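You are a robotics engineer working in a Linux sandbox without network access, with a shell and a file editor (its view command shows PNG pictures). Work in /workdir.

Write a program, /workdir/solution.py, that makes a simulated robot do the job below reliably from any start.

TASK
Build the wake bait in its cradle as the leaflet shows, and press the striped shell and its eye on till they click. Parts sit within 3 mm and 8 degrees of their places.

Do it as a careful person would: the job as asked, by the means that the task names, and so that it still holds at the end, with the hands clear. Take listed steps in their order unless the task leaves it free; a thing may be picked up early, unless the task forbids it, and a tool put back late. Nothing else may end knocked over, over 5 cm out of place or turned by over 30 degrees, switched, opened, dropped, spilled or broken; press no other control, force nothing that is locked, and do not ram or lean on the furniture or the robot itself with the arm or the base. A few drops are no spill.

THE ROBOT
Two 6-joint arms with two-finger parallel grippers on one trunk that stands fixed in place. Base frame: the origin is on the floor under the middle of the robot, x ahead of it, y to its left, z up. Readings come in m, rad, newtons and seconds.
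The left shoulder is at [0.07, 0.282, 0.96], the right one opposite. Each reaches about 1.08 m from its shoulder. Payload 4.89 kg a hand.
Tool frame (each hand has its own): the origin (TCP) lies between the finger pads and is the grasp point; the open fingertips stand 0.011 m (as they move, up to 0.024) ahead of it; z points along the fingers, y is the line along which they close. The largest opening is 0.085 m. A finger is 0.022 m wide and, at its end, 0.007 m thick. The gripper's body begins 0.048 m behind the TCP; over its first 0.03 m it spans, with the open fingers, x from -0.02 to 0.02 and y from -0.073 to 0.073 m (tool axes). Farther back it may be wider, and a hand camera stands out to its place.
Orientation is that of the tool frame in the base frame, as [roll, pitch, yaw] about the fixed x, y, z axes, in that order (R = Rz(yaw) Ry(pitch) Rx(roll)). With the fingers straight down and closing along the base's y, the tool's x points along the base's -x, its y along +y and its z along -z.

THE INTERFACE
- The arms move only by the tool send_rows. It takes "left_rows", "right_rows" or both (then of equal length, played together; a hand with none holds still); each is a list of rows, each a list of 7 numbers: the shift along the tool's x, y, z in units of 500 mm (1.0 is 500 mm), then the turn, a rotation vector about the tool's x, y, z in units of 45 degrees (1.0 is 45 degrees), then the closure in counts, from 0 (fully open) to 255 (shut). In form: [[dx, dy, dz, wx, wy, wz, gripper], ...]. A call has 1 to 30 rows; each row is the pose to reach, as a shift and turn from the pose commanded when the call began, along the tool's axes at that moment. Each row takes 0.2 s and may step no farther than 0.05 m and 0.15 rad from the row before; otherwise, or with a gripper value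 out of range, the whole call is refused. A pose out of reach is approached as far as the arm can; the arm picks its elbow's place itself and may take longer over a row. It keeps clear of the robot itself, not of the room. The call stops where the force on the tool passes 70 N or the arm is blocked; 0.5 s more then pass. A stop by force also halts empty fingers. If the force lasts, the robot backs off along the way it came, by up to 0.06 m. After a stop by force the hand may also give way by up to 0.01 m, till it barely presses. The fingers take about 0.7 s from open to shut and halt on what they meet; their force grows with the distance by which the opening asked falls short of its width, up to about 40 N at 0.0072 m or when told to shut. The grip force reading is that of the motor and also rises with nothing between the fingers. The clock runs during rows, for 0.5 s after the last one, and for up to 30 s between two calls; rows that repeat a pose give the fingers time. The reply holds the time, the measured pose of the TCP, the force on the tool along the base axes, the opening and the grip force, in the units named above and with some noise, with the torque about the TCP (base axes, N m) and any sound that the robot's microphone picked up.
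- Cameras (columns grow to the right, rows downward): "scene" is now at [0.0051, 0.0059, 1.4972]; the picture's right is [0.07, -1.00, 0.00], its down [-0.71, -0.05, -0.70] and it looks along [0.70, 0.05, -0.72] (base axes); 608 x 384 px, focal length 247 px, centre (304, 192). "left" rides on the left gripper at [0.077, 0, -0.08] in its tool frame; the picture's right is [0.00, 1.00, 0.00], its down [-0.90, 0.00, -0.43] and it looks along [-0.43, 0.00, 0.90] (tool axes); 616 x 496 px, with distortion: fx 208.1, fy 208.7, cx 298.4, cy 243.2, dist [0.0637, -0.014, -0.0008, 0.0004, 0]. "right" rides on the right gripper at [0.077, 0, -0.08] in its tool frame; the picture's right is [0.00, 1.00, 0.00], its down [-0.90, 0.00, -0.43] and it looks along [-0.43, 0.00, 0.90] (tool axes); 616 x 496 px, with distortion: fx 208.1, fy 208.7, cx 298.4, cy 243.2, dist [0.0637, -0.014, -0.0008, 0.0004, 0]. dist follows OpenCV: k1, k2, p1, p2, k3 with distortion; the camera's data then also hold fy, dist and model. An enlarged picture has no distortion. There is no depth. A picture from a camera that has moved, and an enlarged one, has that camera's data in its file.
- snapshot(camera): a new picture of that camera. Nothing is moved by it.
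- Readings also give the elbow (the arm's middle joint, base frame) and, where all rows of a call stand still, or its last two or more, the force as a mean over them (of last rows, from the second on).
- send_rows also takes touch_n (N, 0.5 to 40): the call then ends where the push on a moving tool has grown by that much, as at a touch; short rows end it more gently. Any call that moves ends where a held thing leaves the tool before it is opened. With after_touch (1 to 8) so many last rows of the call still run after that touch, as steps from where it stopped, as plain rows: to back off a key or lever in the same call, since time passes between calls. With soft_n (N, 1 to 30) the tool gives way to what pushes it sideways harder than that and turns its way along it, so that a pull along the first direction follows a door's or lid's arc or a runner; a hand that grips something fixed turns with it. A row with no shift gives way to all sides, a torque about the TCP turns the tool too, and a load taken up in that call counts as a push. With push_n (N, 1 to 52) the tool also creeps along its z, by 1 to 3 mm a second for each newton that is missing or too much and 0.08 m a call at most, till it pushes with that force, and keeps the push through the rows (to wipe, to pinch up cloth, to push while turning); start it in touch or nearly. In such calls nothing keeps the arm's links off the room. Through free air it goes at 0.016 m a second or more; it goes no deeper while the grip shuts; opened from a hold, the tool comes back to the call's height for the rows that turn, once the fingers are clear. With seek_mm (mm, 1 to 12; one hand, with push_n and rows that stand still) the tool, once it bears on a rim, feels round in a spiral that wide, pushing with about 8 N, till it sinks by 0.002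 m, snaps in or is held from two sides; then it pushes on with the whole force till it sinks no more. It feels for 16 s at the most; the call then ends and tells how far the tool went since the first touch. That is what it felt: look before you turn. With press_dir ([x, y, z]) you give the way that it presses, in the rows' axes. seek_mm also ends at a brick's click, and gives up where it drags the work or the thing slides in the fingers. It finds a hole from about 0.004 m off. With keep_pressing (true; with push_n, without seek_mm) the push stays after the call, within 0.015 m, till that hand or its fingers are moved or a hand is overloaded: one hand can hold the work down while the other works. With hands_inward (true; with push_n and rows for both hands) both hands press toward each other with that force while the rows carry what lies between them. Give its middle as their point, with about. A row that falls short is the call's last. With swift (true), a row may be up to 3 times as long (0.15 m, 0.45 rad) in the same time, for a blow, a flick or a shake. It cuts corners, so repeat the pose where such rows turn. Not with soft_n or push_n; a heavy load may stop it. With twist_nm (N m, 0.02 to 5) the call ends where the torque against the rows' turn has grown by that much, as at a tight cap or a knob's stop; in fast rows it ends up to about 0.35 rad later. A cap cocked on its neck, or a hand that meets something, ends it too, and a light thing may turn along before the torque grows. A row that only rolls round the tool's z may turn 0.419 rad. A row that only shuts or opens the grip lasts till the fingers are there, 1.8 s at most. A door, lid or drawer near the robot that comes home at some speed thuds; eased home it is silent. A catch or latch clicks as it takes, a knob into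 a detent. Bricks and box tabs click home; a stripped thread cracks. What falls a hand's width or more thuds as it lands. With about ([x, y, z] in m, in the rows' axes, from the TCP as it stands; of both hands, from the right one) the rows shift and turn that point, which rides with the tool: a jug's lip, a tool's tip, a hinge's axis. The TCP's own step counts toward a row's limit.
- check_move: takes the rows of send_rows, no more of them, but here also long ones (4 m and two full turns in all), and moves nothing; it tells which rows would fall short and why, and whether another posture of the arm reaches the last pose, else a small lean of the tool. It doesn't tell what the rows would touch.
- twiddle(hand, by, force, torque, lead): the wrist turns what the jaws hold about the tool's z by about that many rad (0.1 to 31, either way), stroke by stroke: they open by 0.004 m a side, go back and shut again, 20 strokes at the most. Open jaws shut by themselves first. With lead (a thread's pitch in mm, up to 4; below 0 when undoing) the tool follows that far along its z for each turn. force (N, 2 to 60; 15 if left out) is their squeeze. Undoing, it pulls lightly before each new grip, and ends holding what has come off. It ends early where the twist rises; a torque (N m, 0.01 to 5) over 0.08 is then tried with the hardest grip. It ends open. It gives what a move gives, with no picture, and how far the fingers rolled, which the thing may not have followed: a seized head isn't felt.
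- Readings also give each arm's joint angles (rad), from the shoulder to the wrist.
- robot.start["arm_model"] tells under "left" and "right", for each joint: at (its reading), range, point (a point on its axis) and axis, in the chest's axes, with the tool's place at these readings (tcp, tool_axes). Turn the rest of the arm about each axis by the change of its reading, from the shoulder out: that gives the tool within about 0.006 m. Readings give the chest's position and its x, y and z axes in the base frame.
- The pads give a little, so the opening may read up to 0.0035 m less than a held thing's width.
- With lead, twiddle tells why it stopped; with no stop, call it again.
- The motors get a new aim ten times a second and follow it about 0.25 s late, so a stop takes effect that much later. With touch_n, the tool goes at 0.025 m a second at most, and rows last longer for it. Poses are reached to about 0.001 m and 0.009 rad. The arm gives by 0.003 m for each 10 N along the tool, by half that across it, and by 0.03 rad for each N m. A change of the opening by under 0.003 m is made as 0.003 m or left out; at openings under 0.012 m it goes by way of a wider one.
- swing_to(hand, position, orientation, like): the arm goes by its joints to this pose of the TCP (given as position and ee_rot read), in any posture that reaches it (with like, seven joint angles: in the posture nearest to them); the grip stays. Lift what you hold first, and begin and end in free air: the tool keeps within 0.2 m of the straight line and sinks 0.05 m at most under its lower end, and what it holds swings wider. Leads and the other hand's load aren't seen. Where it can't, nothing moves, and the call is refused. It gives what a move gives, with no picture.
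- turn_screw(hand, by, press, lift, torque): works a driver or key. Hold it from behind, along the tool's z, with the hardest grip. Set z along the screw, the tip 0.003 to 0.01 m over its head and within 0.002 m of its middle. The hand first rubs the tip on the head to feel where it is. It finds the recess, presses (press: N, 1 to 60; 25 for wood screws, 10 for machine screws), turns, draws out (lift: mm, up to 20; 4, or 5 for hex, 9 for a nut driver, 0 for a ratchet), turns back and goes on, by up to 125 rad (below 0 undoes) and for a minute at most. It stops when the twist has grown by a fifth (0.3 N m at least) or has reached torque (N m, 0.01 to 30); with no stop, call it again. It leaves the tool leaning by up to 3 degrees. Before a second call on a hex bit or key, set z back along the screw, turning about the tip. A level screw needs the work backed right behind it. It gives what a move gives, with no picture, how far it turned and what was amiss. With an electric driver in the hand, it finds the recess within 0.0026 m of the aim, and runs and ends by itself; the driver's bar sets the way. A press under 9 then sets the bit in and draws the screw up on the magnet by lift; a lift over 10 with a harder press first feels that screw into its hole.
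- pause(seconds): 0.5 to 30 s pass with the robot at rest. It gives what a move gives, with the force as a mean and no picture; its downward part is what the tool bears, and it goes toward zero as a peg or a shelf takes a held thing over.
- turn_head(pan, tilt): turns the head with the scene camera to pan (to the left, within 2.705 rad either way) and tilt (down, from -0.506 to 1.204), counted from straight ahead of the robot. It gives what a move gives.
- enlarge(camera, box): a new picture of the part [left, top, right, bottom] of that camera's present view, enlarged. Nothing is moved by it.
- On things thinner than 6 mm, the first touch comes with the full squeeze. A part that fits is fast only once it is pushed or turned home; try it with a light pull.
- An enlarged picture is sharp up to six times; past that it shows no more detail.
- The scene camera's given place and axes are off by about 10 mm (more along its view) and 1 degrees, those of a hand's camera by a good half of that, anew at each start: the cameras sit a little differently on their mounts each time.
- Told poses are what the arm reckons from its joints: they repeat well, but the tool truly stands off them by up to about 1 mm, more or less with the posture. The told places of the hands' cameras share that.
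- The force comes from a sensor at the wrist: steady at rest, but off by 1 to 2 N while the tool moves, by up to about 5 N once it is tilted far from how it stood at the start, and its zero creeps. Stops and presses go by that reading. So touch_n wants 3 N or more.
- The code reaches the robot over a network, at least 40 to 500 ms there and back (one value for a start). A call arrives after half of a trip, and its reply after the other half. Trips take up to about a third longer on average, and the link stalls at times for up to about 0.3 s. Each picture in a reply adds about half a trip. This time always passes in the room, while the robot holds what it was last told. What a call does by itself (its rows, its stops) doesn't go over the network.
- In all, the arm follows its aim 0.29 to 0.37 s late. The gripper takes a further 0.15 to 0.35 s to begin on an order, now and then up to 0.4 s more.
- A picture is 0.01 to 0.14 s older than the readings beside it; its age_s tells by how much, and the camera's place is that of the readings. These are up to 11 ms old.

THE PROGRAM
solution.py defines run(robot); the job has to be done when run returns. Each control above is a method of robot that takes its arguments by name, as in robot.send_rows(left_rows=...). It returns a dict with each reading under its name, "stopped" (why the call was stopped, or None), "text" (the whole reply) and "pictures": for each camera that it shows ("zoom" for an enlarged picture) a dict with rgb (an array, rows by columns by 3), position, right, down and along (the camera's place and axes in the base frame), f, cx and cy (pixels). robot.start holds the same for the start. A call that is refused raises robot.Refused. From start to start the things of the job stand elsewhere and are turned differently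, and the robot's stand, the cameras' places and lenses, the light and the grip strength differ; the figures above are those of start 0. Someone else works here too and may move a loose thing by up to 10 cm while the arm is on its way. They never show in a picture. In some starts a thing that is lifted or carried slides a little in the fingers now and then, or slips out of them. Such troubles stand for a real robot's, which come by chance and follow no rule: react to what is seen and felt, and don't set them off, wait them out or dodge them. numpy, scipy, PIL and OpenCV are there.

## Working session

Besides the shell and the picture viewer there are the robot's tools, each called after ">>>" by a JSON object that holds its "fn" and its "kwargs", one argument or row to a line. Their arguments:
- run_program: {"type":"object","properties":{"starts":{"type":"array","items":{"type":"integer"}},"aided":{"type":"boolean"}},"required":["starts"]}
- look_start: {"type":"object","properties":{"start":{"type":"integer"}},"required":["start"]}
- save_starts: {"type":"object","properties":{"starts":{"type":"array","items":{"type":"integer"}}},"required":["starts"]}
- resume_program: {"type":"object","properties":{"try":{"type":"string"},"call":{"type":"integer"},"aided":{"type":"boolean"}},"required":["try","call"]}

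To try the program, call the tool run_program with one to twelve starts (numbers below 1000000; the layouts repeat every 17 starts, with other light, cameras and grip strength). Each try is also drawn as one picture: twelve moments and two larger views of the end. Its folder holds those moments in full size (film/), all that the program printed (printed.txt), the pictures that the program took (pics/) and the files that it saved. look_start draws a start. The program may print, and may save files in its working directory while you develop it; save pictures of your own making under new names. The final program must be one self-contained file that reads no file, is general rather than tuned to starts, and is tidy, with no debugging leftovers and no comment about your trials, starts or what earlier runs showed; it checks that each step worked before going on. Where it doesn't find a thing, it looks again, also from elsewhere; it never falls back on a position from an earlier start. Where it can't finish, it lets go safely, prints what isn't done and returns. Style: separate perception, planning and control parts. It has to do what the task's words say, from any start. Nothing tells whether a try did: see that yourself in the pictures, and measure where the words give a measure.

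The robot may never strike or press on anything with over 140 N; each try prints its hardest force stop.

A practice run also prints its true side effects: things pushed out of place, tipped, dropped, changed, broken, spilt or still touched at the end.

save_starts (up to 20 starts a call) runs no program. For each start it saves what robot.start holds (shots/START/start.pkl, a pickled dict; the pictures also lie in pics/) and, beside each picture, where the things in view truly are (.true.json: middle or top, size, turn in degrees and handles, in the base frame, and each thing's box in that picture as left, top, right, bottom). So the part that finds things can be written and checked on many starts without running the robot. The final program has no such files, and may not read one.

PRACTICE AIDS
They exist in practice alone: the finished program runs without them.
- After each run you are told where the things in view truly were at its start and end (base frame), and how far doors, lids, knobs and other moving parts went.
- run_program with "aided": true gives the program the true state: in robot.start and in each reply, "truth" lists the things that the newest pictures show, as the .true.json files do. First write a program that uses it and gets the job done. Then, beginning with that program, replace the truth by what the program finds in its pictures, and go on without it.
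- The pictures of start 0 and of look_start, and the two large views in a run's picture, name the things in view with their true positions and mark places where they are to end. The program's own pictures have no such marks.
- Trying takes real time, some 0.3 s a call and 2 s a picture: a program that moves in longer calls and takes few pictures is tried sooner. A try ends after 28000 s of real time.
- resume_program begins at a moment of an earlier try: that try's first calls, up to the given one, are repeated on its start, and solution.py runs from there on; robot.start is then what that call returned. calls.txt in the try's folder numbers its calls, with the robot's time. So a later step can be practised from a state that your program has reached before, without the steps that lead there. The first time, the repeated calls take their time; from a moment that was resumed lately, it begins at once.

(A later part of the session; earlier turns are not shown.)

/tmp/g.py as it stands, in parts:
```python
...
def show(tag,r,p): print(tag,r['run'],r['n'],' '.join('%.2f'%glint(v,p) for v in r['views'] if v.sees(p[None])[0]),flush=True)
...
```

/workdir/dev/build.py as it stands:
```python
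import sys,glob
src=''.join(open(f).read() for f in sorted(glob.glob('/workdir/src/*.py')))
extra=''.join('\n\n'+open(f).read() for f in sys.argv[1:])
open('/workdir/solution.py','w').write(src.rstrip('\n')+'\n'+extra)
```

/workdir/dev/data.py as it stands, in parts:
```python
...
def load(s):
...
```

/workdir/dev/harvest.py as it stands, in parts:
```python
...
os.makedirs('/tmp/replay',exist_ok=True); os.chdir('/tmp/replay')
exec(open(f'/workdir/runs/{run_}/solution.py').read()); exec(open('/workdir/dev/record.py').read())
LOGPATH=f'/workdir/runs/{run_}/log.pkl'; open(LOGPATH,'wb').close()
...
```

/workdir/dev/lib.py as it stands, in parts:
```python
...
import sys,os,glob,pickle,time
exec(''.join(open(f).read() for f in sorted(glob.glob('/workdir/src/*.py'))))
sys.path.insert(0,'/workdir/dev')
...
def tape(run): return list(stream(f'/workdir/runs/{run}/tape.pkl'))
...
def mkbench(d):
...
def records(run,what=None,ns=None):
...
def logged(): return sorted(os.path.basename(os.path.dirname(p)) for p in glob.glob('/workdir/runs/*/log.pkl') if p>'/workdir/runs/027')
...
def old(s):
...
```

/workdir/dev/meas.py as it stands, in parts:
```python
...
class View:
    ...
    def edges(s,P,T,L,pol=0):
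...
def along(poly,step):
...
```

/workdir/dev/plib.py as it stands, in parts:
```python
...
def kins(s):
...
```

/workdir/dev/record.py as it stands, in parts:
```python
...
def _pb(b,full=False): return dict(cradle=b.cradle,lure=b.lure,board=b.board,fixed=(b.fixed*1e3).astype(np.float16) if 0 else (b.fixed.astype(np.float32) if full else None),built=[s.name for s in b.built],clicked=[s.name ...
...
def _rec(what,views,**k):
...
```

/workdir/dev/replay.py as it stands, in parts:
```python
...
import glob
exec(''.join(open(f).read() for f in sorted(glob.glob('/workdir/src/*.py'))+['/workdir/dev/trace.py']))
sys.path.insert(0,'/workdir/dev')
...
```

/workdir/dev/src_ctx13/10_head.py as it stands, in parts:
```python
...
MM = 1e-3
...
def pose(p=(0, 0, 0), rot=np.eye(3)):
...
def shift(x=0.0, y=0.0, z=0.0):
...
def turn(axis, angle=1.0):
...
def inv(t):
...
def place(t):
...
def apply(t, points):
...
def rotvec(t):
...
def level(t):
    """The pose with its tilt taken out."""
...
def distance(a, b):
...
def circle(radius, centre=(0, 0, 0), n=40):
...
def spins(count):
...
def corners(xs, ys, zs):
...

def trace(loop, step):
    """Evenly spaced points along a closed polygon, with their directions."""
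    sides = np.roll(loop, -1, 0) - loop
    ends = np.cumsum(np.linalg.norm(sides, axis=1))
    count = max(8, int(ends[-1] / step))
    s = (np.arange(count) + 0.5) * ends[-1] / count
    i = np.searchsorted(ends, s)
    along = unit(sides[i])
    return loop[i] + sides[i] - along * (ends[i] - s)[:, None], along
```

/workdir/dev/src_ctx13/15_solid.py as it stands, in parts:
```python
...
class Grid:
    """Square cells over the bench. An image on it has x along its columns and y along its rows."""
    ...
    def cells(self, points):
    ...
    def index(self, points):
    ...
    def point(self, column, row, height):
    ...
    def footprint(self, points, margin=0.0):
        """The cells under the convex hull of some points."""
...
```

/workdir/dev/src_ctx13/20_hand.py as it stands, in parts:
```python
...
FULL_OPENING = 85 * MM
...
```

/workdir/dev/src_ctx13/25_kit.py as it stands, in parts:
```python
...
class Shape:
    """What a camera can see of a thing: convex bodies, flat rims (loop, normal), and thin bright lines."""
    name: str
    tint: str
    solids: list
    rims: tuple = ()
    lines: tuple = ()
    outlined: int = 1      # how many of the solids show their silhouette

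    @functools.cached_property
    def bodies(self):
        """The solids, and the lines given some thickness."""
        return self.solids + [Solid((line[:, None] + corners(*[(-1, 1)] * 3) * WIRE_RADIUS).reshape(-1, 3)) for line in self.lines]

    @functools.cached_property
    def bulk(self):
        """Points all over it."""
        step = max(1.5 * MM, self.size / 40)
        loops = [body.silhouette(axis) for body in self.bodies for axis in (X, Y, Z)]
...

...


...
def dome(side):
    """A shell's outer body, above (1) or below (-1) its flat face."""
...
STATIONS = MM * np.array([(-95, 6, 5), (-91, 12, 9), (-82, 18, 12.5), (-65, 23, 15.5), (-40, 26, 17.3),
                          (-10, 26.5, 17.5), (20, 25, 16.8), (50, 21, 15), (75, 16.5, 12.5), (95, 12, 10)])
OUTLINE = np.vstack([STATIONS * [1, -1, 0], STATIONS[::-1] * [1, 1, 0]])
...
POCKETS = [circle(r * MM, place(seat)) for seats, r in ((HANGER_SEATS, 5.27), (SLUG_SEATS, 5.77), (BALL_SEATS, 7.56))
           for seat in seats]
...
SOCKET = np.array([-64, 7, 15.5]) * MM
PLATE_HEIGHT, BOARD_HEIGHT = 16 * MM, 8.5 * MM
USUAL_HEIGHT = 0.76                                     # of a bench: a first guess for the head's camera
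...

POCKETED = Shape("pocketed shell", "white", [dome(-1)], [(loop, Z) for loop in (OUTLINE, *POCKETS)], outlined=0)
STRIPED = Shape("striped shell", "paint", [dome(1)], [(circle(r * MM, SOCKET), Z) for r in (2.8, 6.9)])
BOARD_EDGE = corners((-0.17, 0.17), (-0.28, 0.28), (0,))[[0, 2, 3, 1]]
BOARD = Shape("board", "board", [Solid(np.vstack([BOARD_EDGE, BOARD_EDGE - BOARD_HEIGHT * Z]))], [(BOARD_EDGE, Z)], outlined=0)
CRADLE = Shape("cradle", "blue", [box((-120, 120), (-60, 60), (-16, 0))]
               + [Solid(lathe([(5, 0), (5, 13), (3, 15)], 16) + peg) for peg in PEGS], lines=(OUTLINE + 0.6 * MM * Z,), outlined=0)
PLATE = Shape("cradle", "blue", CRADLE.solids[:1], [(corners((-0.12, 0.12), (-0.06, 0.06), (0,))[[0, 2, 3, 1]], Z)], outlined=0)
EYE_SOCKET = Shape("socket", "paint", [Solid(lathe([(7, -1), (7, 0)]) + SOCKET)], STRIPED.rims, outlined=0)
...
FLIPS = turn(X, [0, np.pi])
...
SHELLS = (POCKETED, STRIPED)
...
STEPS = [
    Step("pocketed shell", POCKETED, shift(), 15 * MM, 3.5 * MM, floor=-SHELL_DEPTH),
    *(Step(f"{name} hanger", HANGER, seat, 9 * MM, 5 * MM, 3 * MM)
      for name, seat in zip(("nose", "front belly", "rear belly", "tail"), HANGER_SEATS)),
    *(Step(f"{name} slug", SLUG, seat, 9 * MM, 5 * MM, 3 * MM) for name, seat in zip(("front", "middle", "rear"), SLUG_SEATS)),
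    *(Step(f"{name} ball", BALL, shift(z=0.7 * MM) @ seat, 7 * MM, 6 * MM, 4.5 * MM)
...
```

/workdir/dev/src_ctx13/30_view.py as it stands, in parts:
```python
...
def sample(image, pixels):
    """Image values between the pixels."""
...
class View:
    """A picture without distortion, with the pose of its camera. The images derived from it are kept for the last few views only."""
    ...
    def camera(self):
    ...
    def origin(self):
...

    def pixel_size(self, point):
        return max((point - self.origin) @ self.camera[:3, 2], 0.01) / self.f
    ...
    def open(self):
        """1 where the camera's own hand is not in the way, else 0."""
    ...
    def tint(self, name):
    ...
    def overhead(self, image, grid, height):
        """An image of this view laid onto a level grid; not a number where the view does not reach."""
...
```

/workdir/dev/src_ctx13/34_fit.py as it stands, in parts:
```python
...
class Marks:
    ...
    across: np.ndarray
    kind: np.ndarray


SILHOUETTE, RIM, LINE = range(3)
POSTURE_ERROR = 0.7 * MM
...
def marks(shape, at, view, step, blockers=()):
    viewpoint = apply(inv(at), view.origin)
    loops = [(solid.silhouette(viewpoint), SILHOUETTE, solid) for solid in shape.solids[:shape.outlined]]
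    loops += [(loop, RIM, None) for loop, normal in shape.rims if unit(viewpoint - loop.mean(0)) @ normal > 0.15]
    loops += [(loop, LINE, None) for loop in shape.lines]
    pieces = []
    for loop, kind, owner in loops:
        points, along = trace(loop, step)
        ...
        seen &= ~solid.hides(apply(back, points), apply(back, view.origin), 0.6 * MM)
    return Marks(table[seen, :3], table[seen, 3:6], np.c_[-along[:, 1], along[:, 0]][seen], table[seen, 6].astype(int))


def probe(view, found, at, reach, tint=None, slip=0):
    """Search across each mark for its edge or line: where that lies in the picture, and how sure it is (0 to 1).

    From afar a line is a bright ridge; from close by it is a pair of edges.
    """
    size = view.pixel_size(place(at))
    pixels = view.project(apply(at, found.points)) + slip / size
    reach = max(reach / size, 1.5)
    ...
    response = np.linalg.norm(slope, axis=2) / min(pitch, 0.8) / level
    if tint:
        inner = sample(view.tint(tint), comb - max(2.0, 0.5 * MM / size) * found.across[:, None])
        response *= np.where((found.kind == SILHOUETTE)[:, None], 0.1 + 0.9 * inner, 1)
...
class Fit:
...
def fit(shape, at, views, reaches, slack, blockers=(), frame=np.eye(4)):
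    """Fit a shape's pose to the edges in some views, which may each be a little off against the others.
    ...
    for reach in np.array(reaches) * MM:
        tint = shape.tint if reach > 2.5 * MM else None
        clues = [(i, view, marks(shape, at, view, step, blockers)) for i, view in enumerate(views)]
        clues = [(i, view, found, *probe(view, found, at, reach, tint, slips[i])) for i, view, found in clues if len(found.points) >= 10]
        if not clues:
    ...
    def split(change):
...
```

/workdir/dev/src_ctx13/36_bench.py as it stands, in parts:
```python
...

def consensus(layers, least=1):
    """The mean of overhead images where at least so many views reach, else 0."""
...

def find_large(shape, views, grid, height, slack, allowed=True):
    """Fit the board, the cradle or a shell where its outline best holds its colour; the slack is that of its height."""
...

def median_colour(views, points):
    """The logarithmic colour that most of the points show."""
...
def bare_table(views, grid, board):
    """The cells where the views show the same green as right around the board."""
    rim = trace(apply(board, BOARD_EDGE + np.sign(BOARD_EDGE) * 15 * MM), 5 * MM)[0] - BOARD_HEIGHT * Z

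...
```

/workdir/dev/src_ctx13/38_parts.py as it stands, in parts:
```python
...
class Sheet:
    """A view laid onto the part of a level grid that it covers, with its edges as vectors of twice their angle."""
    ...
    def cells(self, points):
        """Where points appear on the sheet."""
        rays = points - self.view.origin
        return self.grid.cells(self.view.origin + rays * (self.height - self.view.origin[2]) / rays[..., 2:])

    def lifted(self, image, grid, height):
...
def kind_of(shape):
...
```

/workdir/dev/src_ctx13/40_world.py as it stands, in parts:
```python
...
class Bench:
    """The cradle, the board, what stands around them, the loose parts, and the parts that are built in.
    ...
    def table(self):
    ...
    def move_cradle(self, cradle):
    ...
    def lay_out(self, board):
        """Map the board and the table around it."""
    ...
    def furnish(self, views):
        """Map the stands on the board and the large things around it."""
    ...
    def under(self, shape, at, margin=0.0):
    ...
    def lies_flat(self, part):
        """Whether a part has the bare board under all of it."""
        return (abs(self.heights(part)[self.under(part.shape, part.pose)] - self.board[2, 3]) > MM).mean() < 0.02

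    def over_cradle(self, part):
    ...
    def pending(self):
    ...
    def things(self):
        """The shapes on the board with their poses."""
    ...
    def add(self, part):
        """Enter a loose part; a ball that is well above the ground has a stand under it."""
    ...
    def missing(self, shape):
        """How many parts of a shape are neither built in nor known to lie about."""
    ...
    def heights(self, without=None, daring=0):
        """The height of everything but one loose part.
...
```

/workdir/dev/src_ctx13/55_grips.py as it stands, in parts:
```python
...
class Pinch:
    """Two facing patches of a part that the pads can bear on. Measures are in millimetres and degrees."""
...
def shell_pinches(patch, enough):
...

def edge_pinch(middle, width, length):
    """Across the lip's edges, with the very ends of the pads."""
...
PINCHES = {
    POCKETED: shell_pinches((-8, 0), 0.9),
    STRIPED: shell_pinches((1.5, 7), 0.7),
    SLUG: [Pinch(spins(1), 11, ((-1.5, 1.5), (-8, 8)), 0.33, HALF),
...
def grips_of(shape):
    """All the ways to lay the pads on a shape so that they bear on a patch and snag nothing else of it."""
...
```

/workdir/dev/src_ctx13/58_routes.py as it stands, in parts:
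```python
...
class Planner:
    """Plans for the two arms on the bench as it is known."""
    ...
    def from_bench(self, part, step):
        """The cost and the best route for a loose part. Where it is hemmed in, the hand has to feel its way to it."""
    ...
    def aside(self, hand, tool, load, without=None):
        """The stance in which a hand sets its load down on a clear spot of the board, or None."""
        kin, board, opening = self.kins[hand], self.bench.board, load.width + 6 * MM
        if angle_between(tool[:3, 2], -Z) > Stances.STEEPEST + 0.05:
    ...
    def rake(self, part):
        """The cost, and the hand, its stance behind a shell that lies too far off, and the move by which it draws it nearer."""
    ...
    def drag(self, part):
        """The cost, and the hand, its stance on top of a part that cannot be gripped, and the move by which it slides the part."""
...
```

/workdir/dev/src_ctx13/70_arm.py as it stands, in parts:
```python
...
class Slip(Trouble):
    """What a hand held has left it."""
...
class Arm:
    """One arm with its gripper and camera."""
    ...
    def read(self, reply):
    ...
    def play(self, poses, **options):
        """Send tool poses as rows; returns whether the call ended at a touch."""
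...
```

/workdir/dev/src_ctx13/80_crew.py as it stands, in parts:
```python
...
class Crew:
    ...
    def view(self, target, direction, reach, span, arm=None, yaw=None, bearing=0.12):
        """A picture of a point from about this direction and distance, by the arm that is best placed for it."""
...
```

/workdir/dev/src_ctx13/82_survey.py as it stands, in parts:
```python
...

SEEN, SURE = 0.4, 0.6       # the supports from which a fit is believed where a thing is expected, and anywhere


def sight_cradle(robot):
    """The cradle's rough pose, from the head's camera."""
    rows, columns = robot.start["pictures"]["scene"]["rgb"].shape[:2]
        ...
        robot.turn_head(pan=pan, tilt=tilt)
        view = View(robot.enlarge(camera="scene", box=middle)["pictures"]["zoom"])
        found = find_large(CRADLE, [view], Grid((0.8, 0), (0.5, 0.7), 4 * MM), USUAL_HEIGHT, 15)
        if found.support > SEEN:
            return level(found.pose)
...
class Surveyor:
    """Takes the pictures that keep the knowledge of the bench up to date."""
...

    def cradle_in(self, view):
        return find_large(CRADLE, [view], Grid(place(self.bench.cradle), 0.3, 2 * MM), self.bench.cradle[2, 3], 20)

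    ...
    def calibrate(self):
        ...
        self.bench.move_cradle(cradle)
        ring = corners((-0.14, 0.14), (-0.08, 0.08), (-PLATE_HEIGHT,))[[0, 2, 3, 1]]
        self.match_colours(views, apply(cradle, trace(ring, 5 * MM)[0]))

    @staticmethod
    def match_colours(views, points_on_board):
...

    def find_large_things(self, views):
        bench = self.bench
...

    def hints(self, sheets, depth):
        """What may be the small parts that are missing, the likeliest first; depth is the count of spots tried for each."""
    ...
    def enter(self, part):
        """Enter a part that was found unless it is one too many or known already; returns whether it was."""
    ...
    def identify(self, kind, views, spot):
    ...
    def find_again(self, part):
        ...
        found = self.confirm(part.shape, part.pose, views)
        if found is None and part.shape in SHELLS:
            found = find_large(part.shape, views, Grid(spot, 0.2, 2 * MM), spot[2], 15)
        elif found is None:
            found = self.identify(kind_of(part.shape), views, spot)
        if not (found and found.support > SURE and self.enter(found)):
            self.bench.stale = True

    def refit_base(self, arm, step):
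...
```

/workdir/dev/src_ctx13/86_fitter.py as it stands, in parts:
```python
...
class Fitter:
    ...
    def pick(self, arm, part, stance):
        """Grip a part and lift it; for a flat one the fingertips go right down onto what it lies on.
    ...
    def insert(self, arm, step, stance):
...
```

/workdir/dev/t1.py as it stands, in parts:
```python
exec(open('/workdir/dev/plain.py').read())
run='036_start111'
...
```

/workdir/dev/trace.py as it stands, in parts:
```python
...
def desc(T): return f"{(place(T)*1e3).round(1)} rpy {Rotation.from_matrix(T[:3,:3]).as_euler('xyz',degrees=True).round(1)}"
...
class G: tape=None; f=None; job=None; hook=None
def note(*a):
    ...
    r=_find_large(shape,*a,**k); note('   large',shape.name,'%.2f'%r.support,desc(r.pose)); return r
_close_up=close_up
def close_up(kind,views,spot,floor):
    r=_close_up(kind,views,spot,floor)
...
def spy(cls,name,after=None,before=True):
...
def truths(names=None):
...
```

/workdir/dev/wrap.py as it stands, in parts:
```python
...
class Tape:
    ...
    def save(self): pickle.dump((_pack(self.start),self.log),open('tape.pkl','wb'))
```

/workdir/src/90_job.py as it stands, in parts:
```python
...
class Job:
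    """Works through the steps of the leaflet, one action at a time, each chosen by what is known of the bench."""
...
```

```bash
cd /workdir; cat dev/ed.py; python3 - <<'E'
import sys; sys.path.insert(0,'/workdir/dev')
def sub(f,a,b):
    p='/workdir/src/'+f+'.py'; s=open(p).read(); assert s.count(a)==1,(f,a,s.count(a)); open(p,'w').write(s.replace(a,b))
# shapes
sub('25_kit','''    outlined: int = 1      # how many of the solids show their silhouette

''','''    outlined: int = 1           # how many of the solids show their silhouette
    underside: "Shape" = None   # how it looks from below, where that is quite another sight

''')
sub('25_kit','''POCKETED = Shape("pocketed shell", "white", [dome(-1)], [(loop, Z) for loop in (OUTLINE, *POCKETS)], outlined=0)
STRIPED = Shape("striped shell", "paint", [dome(1)], [(circle(r * MM, SOCKET), Z) for r in (2.8, 6.9)])
''','''POCKETED = Shape("pocketed shell", "white", [dome(-1)], [(loop, Z) for loop in (OUTLINE, *POCKETS)], outlined=0)
POCKETED.underside = Shape(POCKETED.name, "paint", POCKETED.solids)
STRIPED = Shape("striped shell", "paint", [dome(1)], [(circle(r * MM, SOCKET), Z) for r in (2.8, 6.9)])
STRIPED.underside = Shape(STRIPED.name, "white", STRIPED.solids, [(loop, -Z) for loop, _ in POCKETED.rims], outlined=0)
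''')
sub('34_fit','''    kind: np.ndarray

''','''    kind: np.ndarray
    tint: str

''')
sub('34_fit','''    viewpoint = apply(inv(at), view.origin)
    loops =''','''    viewpoint = apply(inv(at), view.origin)
    if shape.underside and viewpoint[2] < 0:
        shape = shape.underside
    loops =''')
sub('34_fit','''    pieces = []
''','''    pieces = [np.zeros((0, 7))]
''')
sub('34_fit','''np.c_[-along[:, 1], along[:, 0]][seen], table[seen, 6].astype(int))''','''np.c_[-along[:, 1], along[:, 0]][seen], table[seen, 6].astype(int), shape.tint)''')
sub('34_fit','''def probe(view, found, at, reach, tint=None, slip=0):
    """Search across each mark for its edge or line: where that lies in the picture, and how sure it is (0 to 1).

    From afar a line is a bright ridge; from close by it is a pair of edges.
    """
    size = view.pixel_size(place(at))
''','''def probe(view, found, at, reach, slip=0):
    """Search across each mark for its edge or line: where that lies in the picture, and how sure it is (0 to 1).

    From afar a line is a bright ridge; from close by it is a pair of edges. A wide search also goes by the thing's colour.
    """
    size, by_colour = view.pixel_size(place(at)), reach > 2.5 * MM
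''')
sub('34_fit','''    if tint:
        inner = sample(view.tint(tint), comb''','''    if by_colour:
        inner = sample(view.tint(found.tint), comb''')
sub('34_fit','''        tint = shape.tint if reach > 2.5 * MM else None
''','')
sub('34_fit','probe(view, found, at, reach, tint, slips[i])','probe(view, found, at, reach, slips[i])')
# large things
s=open('/workdir/src/36_bench.py').read(); a=s.index('def find_large'); b=s.index('def median_colour')
s=s[:a]+'''SEEN, SURE, PLAIN = 0.4, 0.6, 0.7   # supports: enough where a thing is expected, enough anywhere, and enough to stop searching


def stencilled(shape, views, grid, height, allowed):
    """The level pose in which the outline of a large thing best holds its colour."""
    colour = consensus(view.overhead(view.tint(shape.tint), grid, height) for view in views)
    body = shape.solids[0].points
    stencil, turns, scores = Grid((0, 0), (np.ptp(body) // grid.cell // 1.5 + 6) * grid.cell, grid.cell), spins(90)[:45], []
    for at in turns:
        inside, grown = (stencil.footprint(apply(at, body), margin) for margin in (0, 15 * MM))
        kernel = inside / inside.sum() - 0.7 * (grown & ~inside) / (grown & ~inside).sum()
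        scores.append(cv2.filter2D(colour, -1, kernel, borderType=cv2.BORDER_CONSTANT) * allowed)
    i, row, column = np.unravel_index(np.argmax(scores), np.shape(scores))
    return pose(grid.point(column, row, height)) @ turns[i]


def either_way(shape, guess, views, slack, tilt_slack):
    """The better fit of a large thing from a guess and from that guess end for end; the slacks are those of height and tilt."""
    reaches = [reach for reach in (12, 6, 3, 1.5, 0.8) if reach * MM > 0.8 * views[0].pixel_size(place(guess))]
    fits = [fit(shape, guess @ flip, views, reaches, (20, 20, slack, tilt_slack, tilt_slack, 10)) for flip in spins(2)]
    return max(fits, key=lambda each: each.support)


def first_plain(fits):
    """The first of some fits that is plain, else the best of them."""
    best = None
    for found in fits:
        best = found if best is None or found.support > best.support else best
        if best.support > PLAIN:
            break
    return best


def find_large(shape, views, grid, height, slack, allowed=True):
    """Fit the board or the cradle; the slack is that of its height."""
    guess = stencilled(shape, views, grid, height, allowed)
    return first_plain(either_way(shape, guess @ shift(y=aside * MM), views, slack, slack / 4) for aside in (0, 10, -10))


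def find_shell(shape, views, grid, floor, allowed, overturned=False):
    """Fit a shell that lies on a floor, or else one that leans on something or lies on top of it."""
    look, side = (shape.underside, FLIPS[1]) if overturned else (shape, FLIPS[0])
    rest = floor - apply(side, shape.bulk)[:, 2].min()

    def leaning(rise):
        guess = stencilled(look, views, grid, rest + rise + 4 * MM * (look.tint == "paint"), allowed)
        guess[2, 3] = rest + rise
        rolls = np.array([0, -0.35, 0.35, -0.7, 0.7, -1.05, 1.05] if rise else [0])
        fits = [either_way(shape, guess @ turn(X, roll) @ side, views, *((15, 12) if rise else (3, 0.75))) for roll in rolls]
        return max(fits, key=lambda each: each.support)

    return first_plain(leaning(rise * MM) for rise in (0, 8, 16, 25, 35, 45))


'''+s[b:]
open('/workdir/src/36_bench.py','w').write(s)
sub('82_survey','''SEEN, SURE = 0.4, 0.6       # the supports from which a fit is believed where a thing is expected, and anywhere


''','')
sub('82_survey','''    """The cradle's rough pose, from the head's camera."""''','''    """The cradle's rough pose, from the head's camera, whose colours may be too warm or too cold."""''')
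sub('82_survey','''        view = View(robot.enlarge(camera="scene", box=middle)["pictures"]["zoom"])
        found = find_large(CRADLE, [view], Grid((0.8, 0), (0.5, 0.7), 4 * MM), USUAL_HEIGHT, 15)
''','''        picture = robot.enlarge(camera="scene", box=middle)["pictures"]["zoom"]
        views = [View(dict(picture, rgb=picture["rgb"] * np.exp(warmth * (Z - X)))) for warmth in (0, 0.12, -0.12, 0.24)]
        found = first_plain(find_large(CRADLE, [view], Grid((0.8, 0), (0.5, 0.7), 4 * MM), USUAL_HEIGHT, 15) for view in views)
''')
sub('82_survey','''    def cradle_in(self, view):
        return''','''    def around_cradle(self):
        """Points on the board around the cradle."""
        ring = corners((-0.14, 0.14), (-0.08, 0.08), (-PLATE_HEIGHT,))[[0, 2, 3, 1]]
        return apply(self.bench.cradle, trace(ring, 5 * MM)[0])

    def cradle_in(self, view):
        self.match_colours([view], self.around_cradle())
        return''')
sub('82_survey','''        ring = corners((-0.14, 0.14), (-0.08, 0.08), (-PLATE_HEIGHT,))[[0, 2, 3, 1]]
        self.match_colours(views, apply(cradle, trace(ring, 5 * MM)[0]))
''','''        self.match_colours(views, self.around_cradle())
''')
s=open('/workdir/src/82_survey.py').read(); a=s.index('    def find_large_things'); b=s.index('    def hints')
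s=s[:a]+'''    def find_shells(self, views, grid):
        """Enter the missing shells that the views show. An overturned one looks much like the other, so that is tried last."""
        bench = self.bench
        for overturned, shape in itertools.product((False, True), SHELLS):
            if bench.missing(shape):
                allowed = grid.footprint(apply(bench.board, BOARD_EDGE), 0.04)
                for other, at in bench.things():
                    if other in SHELLS and (overturned or at[2, 2] < 0):
                        allowed &= ~grid.footprint(apply(at, OUTLINE))
                found = find_shell(shape, views, grid, bench.board[2, 3], allowed, overturned)
                if found.support > SURE:
                    bench.add(found)

    def map_bench(self, views):
        """Enter the large things; returns the views laid onto the bench."""
        bench, grid = self.bench, Grid(place(self.bench.board), (0.3, 0.41), 3 * MM)
        plate = find_large(PLATE, views, grid, bench.board[2, 3] + PLATE_HEIGHT, 1, grid.footprint(apply(bench.board, BOARD_EDGE), 0.04))
        if plate.support > SEEN:
            bench.move_cradle(max(level(plate.pose) @ spins(2), key=lambda at: at[:3, 0] @ bench.cradle[:3, 0]))
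        shells = [either_way(part.shape, part.pose, views, 3, 0.75) for part in bench.loose if part.shape in SHELLS and part.support]
        bench.loose = [found for found in shells if found.support > PLAIN]
        self.find_shells(views, grid)
        bench.furnish(views)
        return [Sheet(view, bench.grid, bench.board[2, 3] + 10 * MM) for view in views]

'''+s[b:]
open('/workdir/src/82_survey.py','w').write(s)
sub('82_survey','''        if found is None and part.shape in SHELLS:
            found = find_large(part.shape, views, Grid(spot, 0.2, 2 * MM), spot[2], 15)
        elif found is None:
            found = self.identify(kind_of(part.shape), views, spot)
        if not (found and found.support > SURE and self.enter(found)):
            self.bench.stale = True
''','''        if part.shape in SHELLS and not (found and found.support > PLAIN):
            self.find_shells(views, Grid(spot, 0.2, 2 * MM))
            self.bench.stale |= self.bench.missing(part.shape) > 0
        else:
            found = found or self.identify(kind_of(part.shape), views, spot)
            self.bench.stale |= not (found and found.support > SURE and self.enter(found))
''')
# grips
sub('55_grips','''def edge_pinch(''','''def skew_pinches(shape):
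    """Across a shell that is rolled against the hand, or that lies the wrong way up."""
    pinches = []
    for x, roll in itertools.product((-46, -27, -8, 11, 30), (-0.5, -0.25, 0.25, 0.5, np.pi)):
        frame = shift(x * MM) @ turn(X, roll)
        bulk = apply(inv(frame), shape.solids[0].points)
        ends = bulk[[bulk[:, 1].argmin(), bulk[:, 1].argmax()]]
        taper = np.interp(x * MM, *STATIONS.T[:2]) / STATIONS[:, 1].max()
        deepest = ends[:, 2].min() / MM
        patch = (deepest - 2, deepest + 4) if roll != np.pi else (-8, 0) if shape is STRIPED else (1.5, 7)
        pinches.append(Pinch(frame @ shift(y=taper * ends[:, 1].mean()) @ spins(2), taper * np.ptp(ends[:, 1]) / MM,
                             ((-6, 6), patch), 0.8, range(-30, 31, 15), 0.025 * abs(x + 8) + 8 * abs(np.sin(roll)), 53 * taper))
    return pinches


def edge_pinch(''')
sub('55_grips','''    POCKETED: shell_pinches((-8, 0), 0.9),
    STRIPED: shell_pinches((1.5, 7), 0.7),''','''    POCKETED: shell_pinches((-8, 0), 0.9) + skew_pinches(POCKETED),
    STRIPED: shell_pinches((1.5, 7), 0.7) + skew_pinches(STRIPED),''')
sub('40_world','''        """Whether a part has the bare board under all of it."""
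        return (abs(self.heights(part)[self.under(part.shape, part.pose)] - self.board[2, 3]) > MM).mean() < 0.02
''','''        """Whether a shell lies level, with the bare board under all of it."""
        raised = abs(self.heights(part)[self.under(part.shape, part.pose)] - self.board[2, 3]) > MM
        return raised.mean() < 0.02 and abs(part.pose[2, 2]) > np.cos(0.15)
''')
sub('58_routes','''kin, board, opening = self.kins[hand], self.bench.board, load.width + 6 * MM''','''kin, board, opening = self.kins[hand], self.bench.board, load.width + (14 if load.shape in SHELLS else 6) * MM''')
E
cat > dev/t2.py <<'E'
exec(open('/workdir/dev/t1.py').read().split('def guess')[0])
t=time.time(); print({s.name:len(grips_of(s).costs) for s in SHELLS},time.time()-t)
for s in SHELLS: print([(round(p.width,1),np.round(p.patch[1],1),round(p.cost,1)) for p in skew_pinches(s)[10:15]])
bo=pose([.836,.075,.749])
b=Bench(cr); b.lay_out(bo); b.fixed=b.flat.copy()
class C: bench=b
S=Surveyor(C)
t=time.time(); S.find_shells(close,Grid((.85,.08),.2,2*MM)); print(time.time()-t,[(p.shape.name,p.support,desc(p.pose)) for p in b.loose]); b.loose=[]
t=time.time(); S.map_bench(sweep); print(time.time()-t,[(p.shape.name,p.support,desc(p.pose)) for p in b.loose])
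P=Planner(kins(111),HOMES,b); t=time.time(); c,r=P.from_bench(b.loose[0],STEPS[0]); print(c,say(r),time.time()-t); print(desc(inv(r.pick.part)@r.pick.tool),desc(r.pick.tool))
print(P.rake(b.loose[0])[0],P.drag(b.loose[0])[0])
E
python3 dev/t2.py
```

```text
def sub(path, old, new, count=1):
    path='/workdir/'+path if not path.startswith('/') else path
    s=open(path).read(); assert old in s, (path, old); open(path,'w').write(s.replace(old,new,count))
def between(path, start, end, new):
    path='/workdir/'+path
    s=open(path).read(); i=s.index(start); j=s.index(end,i+len(start)) if end else len(s); open(path,'w').write(s[:i]+new+s[j:])
{'pocketed shell': 21430, 'striped shell': 28576} 0.3021700382232666
[(np.float64(50.0), array([-14.7,  -8.7]), np.float64(3.8)), (np.float64(52.5), array([-8.6, -2.6]), np.float64(2.0)), (np.float64(52.5), array([-8.6, -2.6]), np.float64(2.0)), (np.float64(50.0), array([-14.7,  -8.7]), np.float64(3.8)), (np.float64(52.8), array([1.5, 7. ]), np.float64(0.0))]
[(np.float64(50.0), array([-5.5,  0.5]), np.float64(3.8)), (np.float64(52.5), array([-2.1,  3.9]), np.float64(2.0)), (np.float64(52.5), array([-2.1,  3.9]), np.float64(2.0)), (np.float64(50.0), array([-5.5,  0.5]), np.float64(3.8)), (np.float64(52.8), array([-8,  0]), np.float64(0.0))]
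16.467848300933838 [('pocketed shell', 0.9369369369369369, '[941.6 -34.9 748.4] rpy [178.4   0.6 -91.7]')]
38.86150574684143 [('striped shell', 0.7193998393977769, '[941.4 -34.9 749.1] rpy [ -0.3  -0.1 -92. ]')]
4.404836871618158 R w51 lean 23/0 yaw -92 o62 u-1 v-5 put lean 24/0 yaw -89 o55 0.5088369846343994
[10.2  0.  24.2] rpy [180. -24. 180.] [941.2 -45.  773.3] rpy [-179.6  -23.9   87.8]
0.6834748833252541 2.356628724762996
```

```bash
cd /workdir; python3 - <<'E'
exec(open('/workdir/dev/t1.py').read().split('def guess')[0])
ims=[]
for views,g in((close,Grid((.85,.075),(0.3,.41),3*MM)),(sweep,Grid((.836,.075),(0.3,0.41),3*MM))):
  for tint in('white','paint'):
    c=consensus(v.overhead(v.tint(tint),g,.774) for v in views); ims.append(cv2.resize((c*255).astype('u1').T[::-1,::-1],None,fx=2.4,fy=2.4,interpolation=0))
Image.fromarray(np.vstack([np.hstack(ims[:2]),np.hstack(ims[2:])])).save('dev/m.png')
E
```

```text
(no output)
```

View /workdir/dev/m.png

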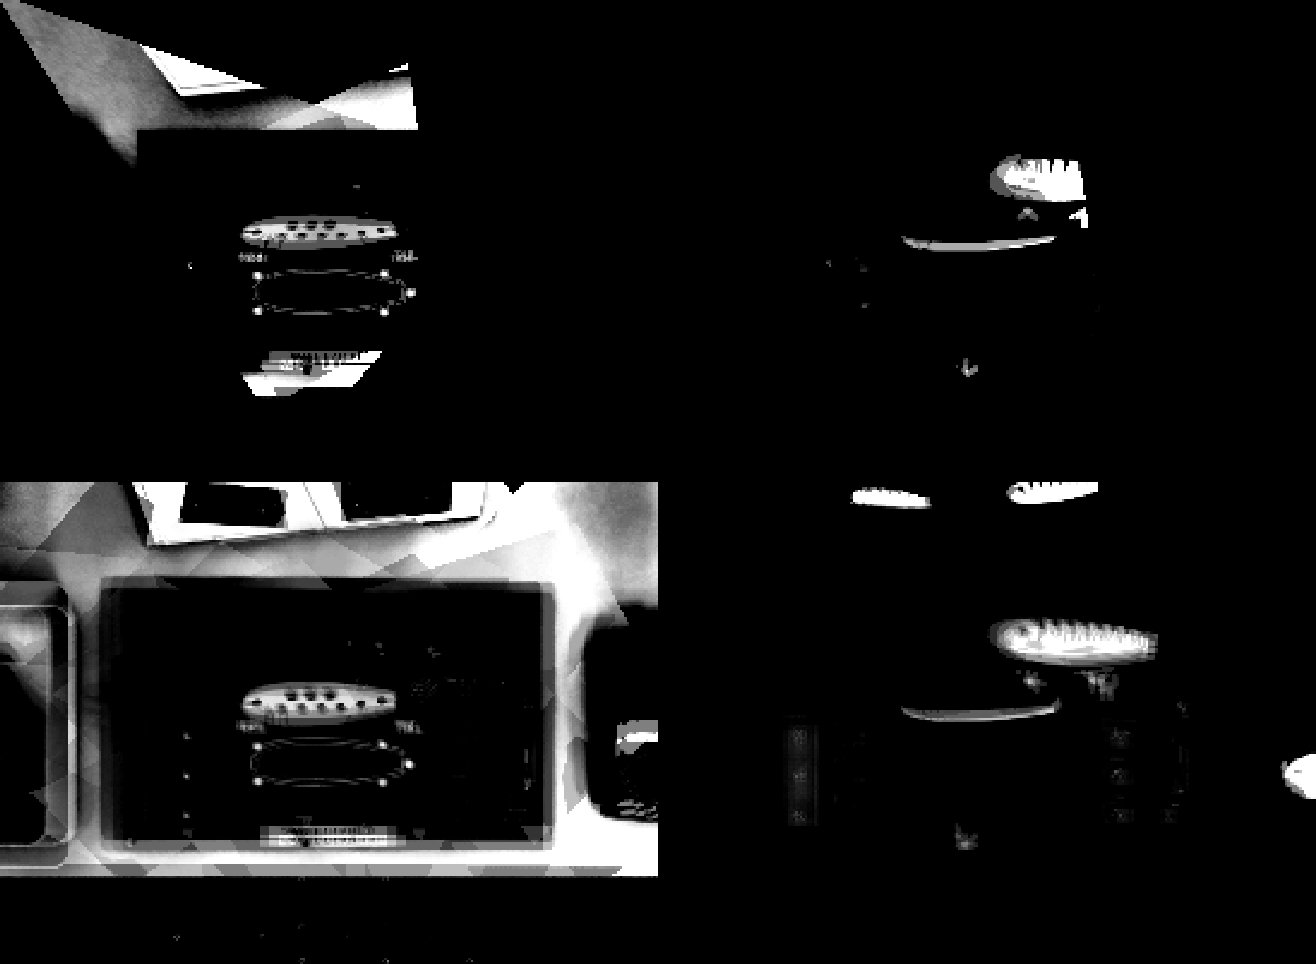

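```bash
cd /workdir; python3 - <<'E'
def sub(f,a,b):
    p='/workdir/src/'+f+'.py'; s=open(p).read(); assert s.count(a)==1,(f,a,s.count(a)); open(p,'w').write(s.replace(a,b))
sub('36_bench','''for view in views)
    body = shape''','''for view in views) * allowed
    body = shape''')
sub('36_bench','borderType=cv2.BORDER_CONSTANT) * allowed)','borderType=cv2.BORDER_CONSTANT))')
sub('36_bench','"""The level pose in which the outline of a large thing best holds its colour."""','"""The level pose in which the outline of a large thing best holds its colour in the allowed cells."""')
sub('25_kit','''BOARD_EDGE = corners((-0.17, 0.17), (-0.28, 0.28), (0,))[[0, 2, 3, 1]]''','''BOARD_EDGE = rectangle(0.17, 0.28)''')
sub('25_kit','corners((-0.12, 0.12), (-0.06, 0.06), (0,))[[0, 2, 3, 1]]','rectangle(0.12, 0.06)')
sub('10_head','''def trace(loop''','''def rectangle(half_length, half_width):
    return corners((-half_length, half_length), (-half_width, half_width), (0,))[[0, 2, 3, 1]]


def trace(loop''')
sub('82_survey','''        ring = corners((-0.14, 0.14), (-0.08, 0.08), (-PLATE_HEIGHT,))[[0, 2, 3, 1]]
        return apply(self.bench.cradle, trace(ring, 5 * MM)[0])''','''        return apply(self.bench.cradle, trace(rectangle(0.14, 0.08) - PLATE_HEIGHT * Z, 5 * MM)[0])''')
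sub('36_bench','''def consensus(''','''def board_edge(board, margin):
    return apply(board, BOARD_EDGE + np.sign(BOARD_EDGE) * margin)


def consensus(''')
sub('36_bench','apply(board, BOARD_EDGE + np.sign(BOARD_EDGE) * 15 * MM)','board_edge(board, 15 * MM)')
s=open('/workdir/src/82_survey.py').read(); a=s.index('    def find_shells'); b=s.index('    def map_bench')
s=s[:a]+'''    def find_shells(self, views, grid):
        """Enter the missing shells that the views show, on the board or over its edge.

        An overturned one looks much like the other, so that is tried last and the other is left out.
        """
        bench = self.bench
        for overturned, margin, shape in itertools.product((False, True), (-0.01, 0.07), SHELLS):
            if bench.missing(shape):
                alike = [at for other, at in bench.things() if other in SHELLS and (at[2, 2] < 0) != overturned]
                allowed = grid.footprint(board_edge(bench.board, margin))
                for at in alike:
                    allowed &= ~grid.footprint(apply(at, OUTLINE), 6 * MM)
                found = find_shell(shape, views, grid, bench.board[2, 3], allowed, overturned)
                if found.support > SURE and all(distance(found.pose, at) > 10 * MM for at in alike):
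                    bench.add(found)

'''+s[b:]
open('/workdir/src/82_survey.py','w').write(s)
sub('82_survey','1, grid.footprint(apply(bench.board, BOARD_EDGE), 0.04))','1, grid.footprint(board_edge(bench.board, 0.08)))')
E
sed -i 's/^t=time.time(); S.find_shells/b.loose=[Fit(STRIPED,pose([.9414,-.0349,.749])@turn(Z,np.radians(-92)),.8)]\nt=time.time(); S.find_shells/' dev/t2.py; python3 dev/t2.py
```

```text
{'pocketed shell': 21430, 'striped shell': 28576} 0.2615985870361328
[(np.float64(50.0), array([-14.7,  -8.7]), np.float64(3.8)), (np.float64(52.5), array([-8.6, -2.6]), np.float64(2.0)), (np.float64(52.5), array([-8.6, -2.6]), np.float64(2.0)), (np.float64(50.0), array([-14.7,  -8.7]), np.float64(3.8)), (np.float64(52.8), array([1.5, 7. ]), np.float64(0.0))]
[(np.float64(50.0), array([-5.5,  0.5]), np.float64(3.8)), (np.float64(52.5), array([-2.1,  3.9]), np.float64(2.0)), (np.float64(52.5), array([-2.1,  3.9]), np.float64(2.0)), (np.float64(50.0), array([-5.5,  0.5]), np.float64(3.8)), (np.float64(52.8), array([-8,  0]), np.float64(0.0))]
20.173259019851685 [('striped shell', 0.8, '[941.4 -34.9 749. ] rpy [  0.   0. -92.]')]
12.911131620407104 [('pocketed shell', 0.8986274466392113, '[863.1  86.7 774. ] rpy [-40.4   1.1 -89.1]'), ('striped shell', 0.7193998393977769, '[941.4 -34.9 749.1] rpy [ -0.3  -0.1 -92. ]')]
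14.638833163101017 L w50 lean 13/11 yaw 94 o63 u8 v10 LIFT 0.8717586994171143
[-10.3  -5.8   6.8] rpy [-150.5  -13.1   -7.3] [863.   96.9 783.1] rpy [167.9 -13.6 -86. ]
inf inf
```

```bash
cd /workdir; python3 - <<'E'
exec(open('/workdir/dev/t1.py').read().split('def guess')[0])
g=Grid((.85,.08),.2,2*MM)
for bx in(.836,.85):
  al=g.footprint(board_edge(pose([bx,.075,.749]),-0.01))
  for rise in(0,8,16,25): print(bx,rise,desc(stencilled(POCKETED,close,g,.7665+rise*MM,al)))
print(desc(find_large(BOARD,sweep,Grid((.8,.075),.6,5*MM),.749,1).pose))
E
```

```text
0.836 0 [862.   86.  766.5] rpy [ 0.  0. 92.]
0.836 8 [696.   92.  774.5] rpy [ 0.  0. 96.]
0.836 16 [698.   92.  782.5] rpy [ 0.  0. 96.]
0.836 25 [984.   78.  791.5] rpy [ 0.  0. 88.]
0.85 0 [862.   86.  766.5] rpy [ 0.  0. 92.]
0.85 8 [1000.    60.   774.5] rpy [ 0.  0. 88.]
0.85 16 [994.   66.  782.5] rpy [ 0.  0. 88.]
0.85 25 [988.   70.  791.5] rpy [ 0.  0. 92.]
[847.2  75.9 747.8] rpy [  0.1  -0.  180. ]
```

```bash
cd /workdir; python3 - <<'E'
def sub(f,a,b):
    p='/workdir/src/'+f+'.py'; s=open(p).read(); assert s.count(a)==1,(f,a,s.count(a)); open(p,'w').write(s.replace(a,b))
sub('30_view','''    def pixel_size(self''','''    def cast(self, points, height):
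        """Where the rays through some points meet a level."""
        rays = points - self.origin
        return self.origin + rays * (height - self.origin[2]) / rays[..., 2:]

    def pixel_size(self''')
sub('38_parts','''        rays = points - self.view.origin
        return self.grid.cells(self.view.origin + rays * (self.height - self.view.origin[2]) / rays[..., 2:])
''','''        return self.grid.cells(self.view.cast(points, self.height))
''')
sub('36_bench','''def stencilled(shape, views, grid, height, allowed):
    """The level pose in which the outline of a large thing best holds its colour in the allowed cells."""
    colour = consensus(view.overhead(view.tint(shape.tint), grid, height) for view in views) * allowed
    body = shape.solids[0].points
''','''def stencilled(shape, views, grid, height, within=None, without=()):
    """The level pose in which the outline of a large thing best holds its colour, seen within one area and outside some others."""
    def layer(view):
        allowed = True if within is None else grid.footprint(view.cast(within, height))
        for area in without:
            allowed &= ~grid.footprint(view.cast(area, height), 4 * MM)
        return view.overhead(view.tint(shape.tint), grid, height) * allowed

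    colour, body = consensus(map(layer, views)), shape.solids[0].points
''')
sub('36_bench','''def find_large(shape, views, grid, height, slack, allowed=True):''','''def find_large(shape, views, grid, height, slack, within=None):''')
sub('36_bench','guess = stencilled(shape, views, grid, height, allowed)','guess = stencilled(shape, views, grid, height, within)')
sub('36_bench','def find_shell(shape, views, grid, floor, allowed, overturned=False):','def find_shell(shape, overturned, views, grid, floor, *areas):')
sub('36_bench','(look.tint == "paint"), allowed)','(look.tint == "paint"), *areas)')
sub('82_survey','''                allowed = grid.footprint(board_edge(bench.board, margin))
                for at in alike:
                    allowed &= ~grid.footprint(apply(at, OUTLINE), 6 * MM)
                found = find_shell(shape, views, grid, bench.board[2, 3], allowed, overturned)
''','''                areas = board_edge(bench.board, margin), [apply(at, OUTLINE) for at in alike]
                found = find_shell(shape, overturned, views, grid, bench.board[2, 3], *areas)
''')
sub('82_survey','(-0.01, 0.07)','(-0.003, 0.07)')
sub('82_survey','1, grid.footprint(board_edge(bench.board, 0.08)))','1, board_edge(bench.board, 0.08))')
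E
sed -i 's/\[.836,.075,.749\]/[.847,.0759,.749]/' dev/t2.py; python3 dev/t2.py | tail -5
cat > dev/t3.py <<'E'
"""regression: shells in all recorded first sweeps"""
exec(open('/workdir/dev/plib.py').read())
for run in logged():
    if run<'031': continue
    r=next(records(run,('sweep',)),None)
    if r is None: continue
    b=mkbench(r['bench']); b.loose=[]
    class C: bench=b
    t=time.time(); S=Surveyor(C); S.find_shells(r['views'],Grid(place(b.board),(0.3,0.41),3*MM)); old={n:P for n,P,s in r['after']['loose']}
    print(run,'%.1fs'%(time.time()-t),[(p.shape.name[0],round(p.support,2),round(distance(p.pose,old[p.shape.name])*1e3,1),round(np.degrees(np.linalg.norm(rotvec(p.pose@inv(old[p.shape.name])))),1)) for p in b.loose],flush=True)
E
python3 dev/t3.py | sed 's/np.float64//g'
```

```text
1.7656505107879639 [('striped shell', 0.8, '[941.4 -34.9 749. ] rpy [  0.   0. -92.]'), ('pocketed shell', 0.9712208882738663, '[862.8  86.8 774.4] rpy [-40.5   0.9 -89.1]')]
12.872983932495117 [('pocketed shell', 0.8987841337305992, '[863.1  86.7 774. ] rpy [-40.4   1.1 -89.1]'), ('striped shell', 0.7190565740722314, '[941.4 -34.9 749.1] rpy [ -0.3  -0.1 -92. ]')]
14.643233019101507 L w50 lean 13/11 yaw 94 o63 u8 v10 LIFT 0.8514463901519775
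[-10.3  -5.8   6.8] rpy [-150.5  -13.1   -7.3] [863.   96.9 783.1] rpy [167.9 -13.6 -86. ]
inf inf
031_start11 2.2s [('p', 0.99, (0.0), (0.0)), ('s', 0.79, (0.1), (0.0))]
031_start13 2.0s [('p', 0.99, (0.0), (0.0)), ('s', 0.88, (0.1), (0.0))]
031_start14 2.1s [('p', 0.98, (0.0), (0.0)), ('s', 0.89, (0.1), (0.0))]
031_start15 2.2s [('p', 0.99, (0.0), (0.0)), ('s', 0.77, (0.1), (0.0))]
031_start16 2.1s [('p', 0.98, (0.0), (0.0)), ('s', 0.95, (0.2), (0.0))]
031_start23 2.3s [('p', 0.99, (0.0), (0.0)), ('s', 0.81, (0.1), (0.0))]
032_start20 2.3s [('p', 0.83, (0.0), (0.0)), ('s', 0.77, (0.3), (0.1))]
032_start22 2.1s [('p', 0.86, (0.0), (0.0)), ('s', 0.76, (0.1), (0.0))]
032_start28 2.0s [('p', 0.97, (0.0), (0.0)), ('s', 0.8, (0.1), (0.0))]
032_start32 2.1s [('p', 1.0, (0.0), (0.0)), ('s', 0.86, (0.1), (0.0))]
032_start33 1.9s [('p', 1.0, (0.0), (0.0)), ('s', 0.95, (0.2), (0.0))]
032_start40 2.1s [('p', 0.85, (0.0), (0.0)), ('s', 0.78, (0.1), (0.0))]
033_start17 2.2s [('p', 1.0, (0.0), (0.0)), ('s', 0.84, (0.2), (0.1))]
033_start19 2.1s [('p', 0.96, (0.0), (0.0)), ('s', 0.92, (0.2), (0.1))]
033_start21 2.0s [('p', 0.99, (0.0), (0.0)), ('s', 0.97, (0.2), (0.1))]
033_start24 2.0s [('p', 0.99, (0.0), (0.0)), ('s', 0.84, (0.1), (0.0))]
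033_start25 2.1s [('p', 0.74, (0.0), (0.0)), ('s', 0.78, (0.2), (0.0))]
033_start26 2.2s [('p', 1.0, (0.0), (0.0)), ('s', 0.76, (0.1), (0.0))]
033_start27 2.2s [('p', 1.0, (0.0), (0.0)), ('s', 0.81, (0.1), (0.0))]
033_start37 2.1s [('p', 0.93, (0.0), (0.0)), ('s', 0.76, (0.2), (0.1))]
034_start18 35.3s [('p', 0.69, (0.0), (0.0)), ('s', 0.85, (0.1), (0.0))]
034_start25 2.1s [('p', 0.74, (0.0), (0.0)), ('s', 0.78, (0.1), (0.0))]
034_start29 2.4s [('p', 0.98, (0.0), (0.0)), ('s', 0.94, (0.1), (0.0))]
034_start30 2.0s [('p', 0.99, (0.0), (0.0)), ('s', 0.84, (0.1), (0.0))]
034_start31 1.9s [('p', 0.99, (0.0), (0.0)), ('s', 0.86, (0.1), (0.0))]
034_start37 2.0s [('p', 0.93, (0.0), (0.0)), ('s', 0.75, (0.1), (0.1))]
```

```bash
cd /workdir; cat > dev/stress.py <<'E'
_follow=Arm.follow; _drops=collections.Counter(); _rng=[None]
Job.EFFORT_PER_STEP=130
DROP={POCKETED:(0.85,3),STRIPED:(0.85,3)}; SMALL=(0.3,1)
def _follow2(self,poses):
    if _rng[0] is None: _rng[0]=np.random.default_rng(int(abs(G.tape.start['left_position'][0])*1e5)+int(np.sum(G.tape.start['pictures']['scene']['rgb'][::40,::40])))
    if self.load and G.job and G.job.bench.pending() and sys._getframe(2).f_code.co_name=='insert' and len(poses)>3:
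        st=G.job.bench.pending()[0]; p,most=DROP.get(st.shape,SMALL)
        if _drops[st]<most and _rng[0].random()<p:
            _drops[st]+=1; k=int(_rng[0].integers(1,len(poses))); way=[*poses,poses[-1],poses[-1],poses[-1]][:k+4]
            if len(way)>25: self.play(way[:-25]); way=way[-25:]
            c=self.closure; o=int(np.clip(255*(1-(self.load.width+8*MM)/FULL_OPENING),0,255))
            self.closure=np.array([c]*(len(way)-4)+[o]*4)
            try: self.play(way)
            except Trouble as e: note('   (',e,')')
            self.closure=o; note('DROP',st.name,k,len(poses),desc(self.tool)); raise Slip(self)
    return _follow(self,poses)
Arm.follow=_follow2
spy(Surveyor,'find_again',lambda s,a,r:note('   truth',truths([a[0].shape.name.split()[0]]),'stale',s.bench.stale),False)
E
python3 - <<'E'
p='/workdir/dev/trace.py'; s=open(p).read()
s=s.replace("_close_up=close_up\n","_find_shell=find_shell\ndef find_shell(shape,*a,**k):\n    r=_find_shell(shape,*a,**k); note('   large',shape.name,a[0],'%.2f'%r.support,desc(r.pose)); return r\n_close_up=close_up\n")
open(p,'w').write(s)
p='/workdir/dev/record.py'; s=open(p).read()
s+='''_fs=Surveyor.find_shells
def _fs2(self,views,grid):
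    if len(views)<5: _rec('shell',views,bench=_pb(self.bench),spot=grid.point(100,100,0))
    return _fs(self,views,grid)
Surveyor.find_shells=_fs2
'''
open(p,'w').write(s)
E
python3 dev/build.py dev/trace.py dev/record.py dev/stress.py; python3 -c "import solution"
```

```text
(no output)
```

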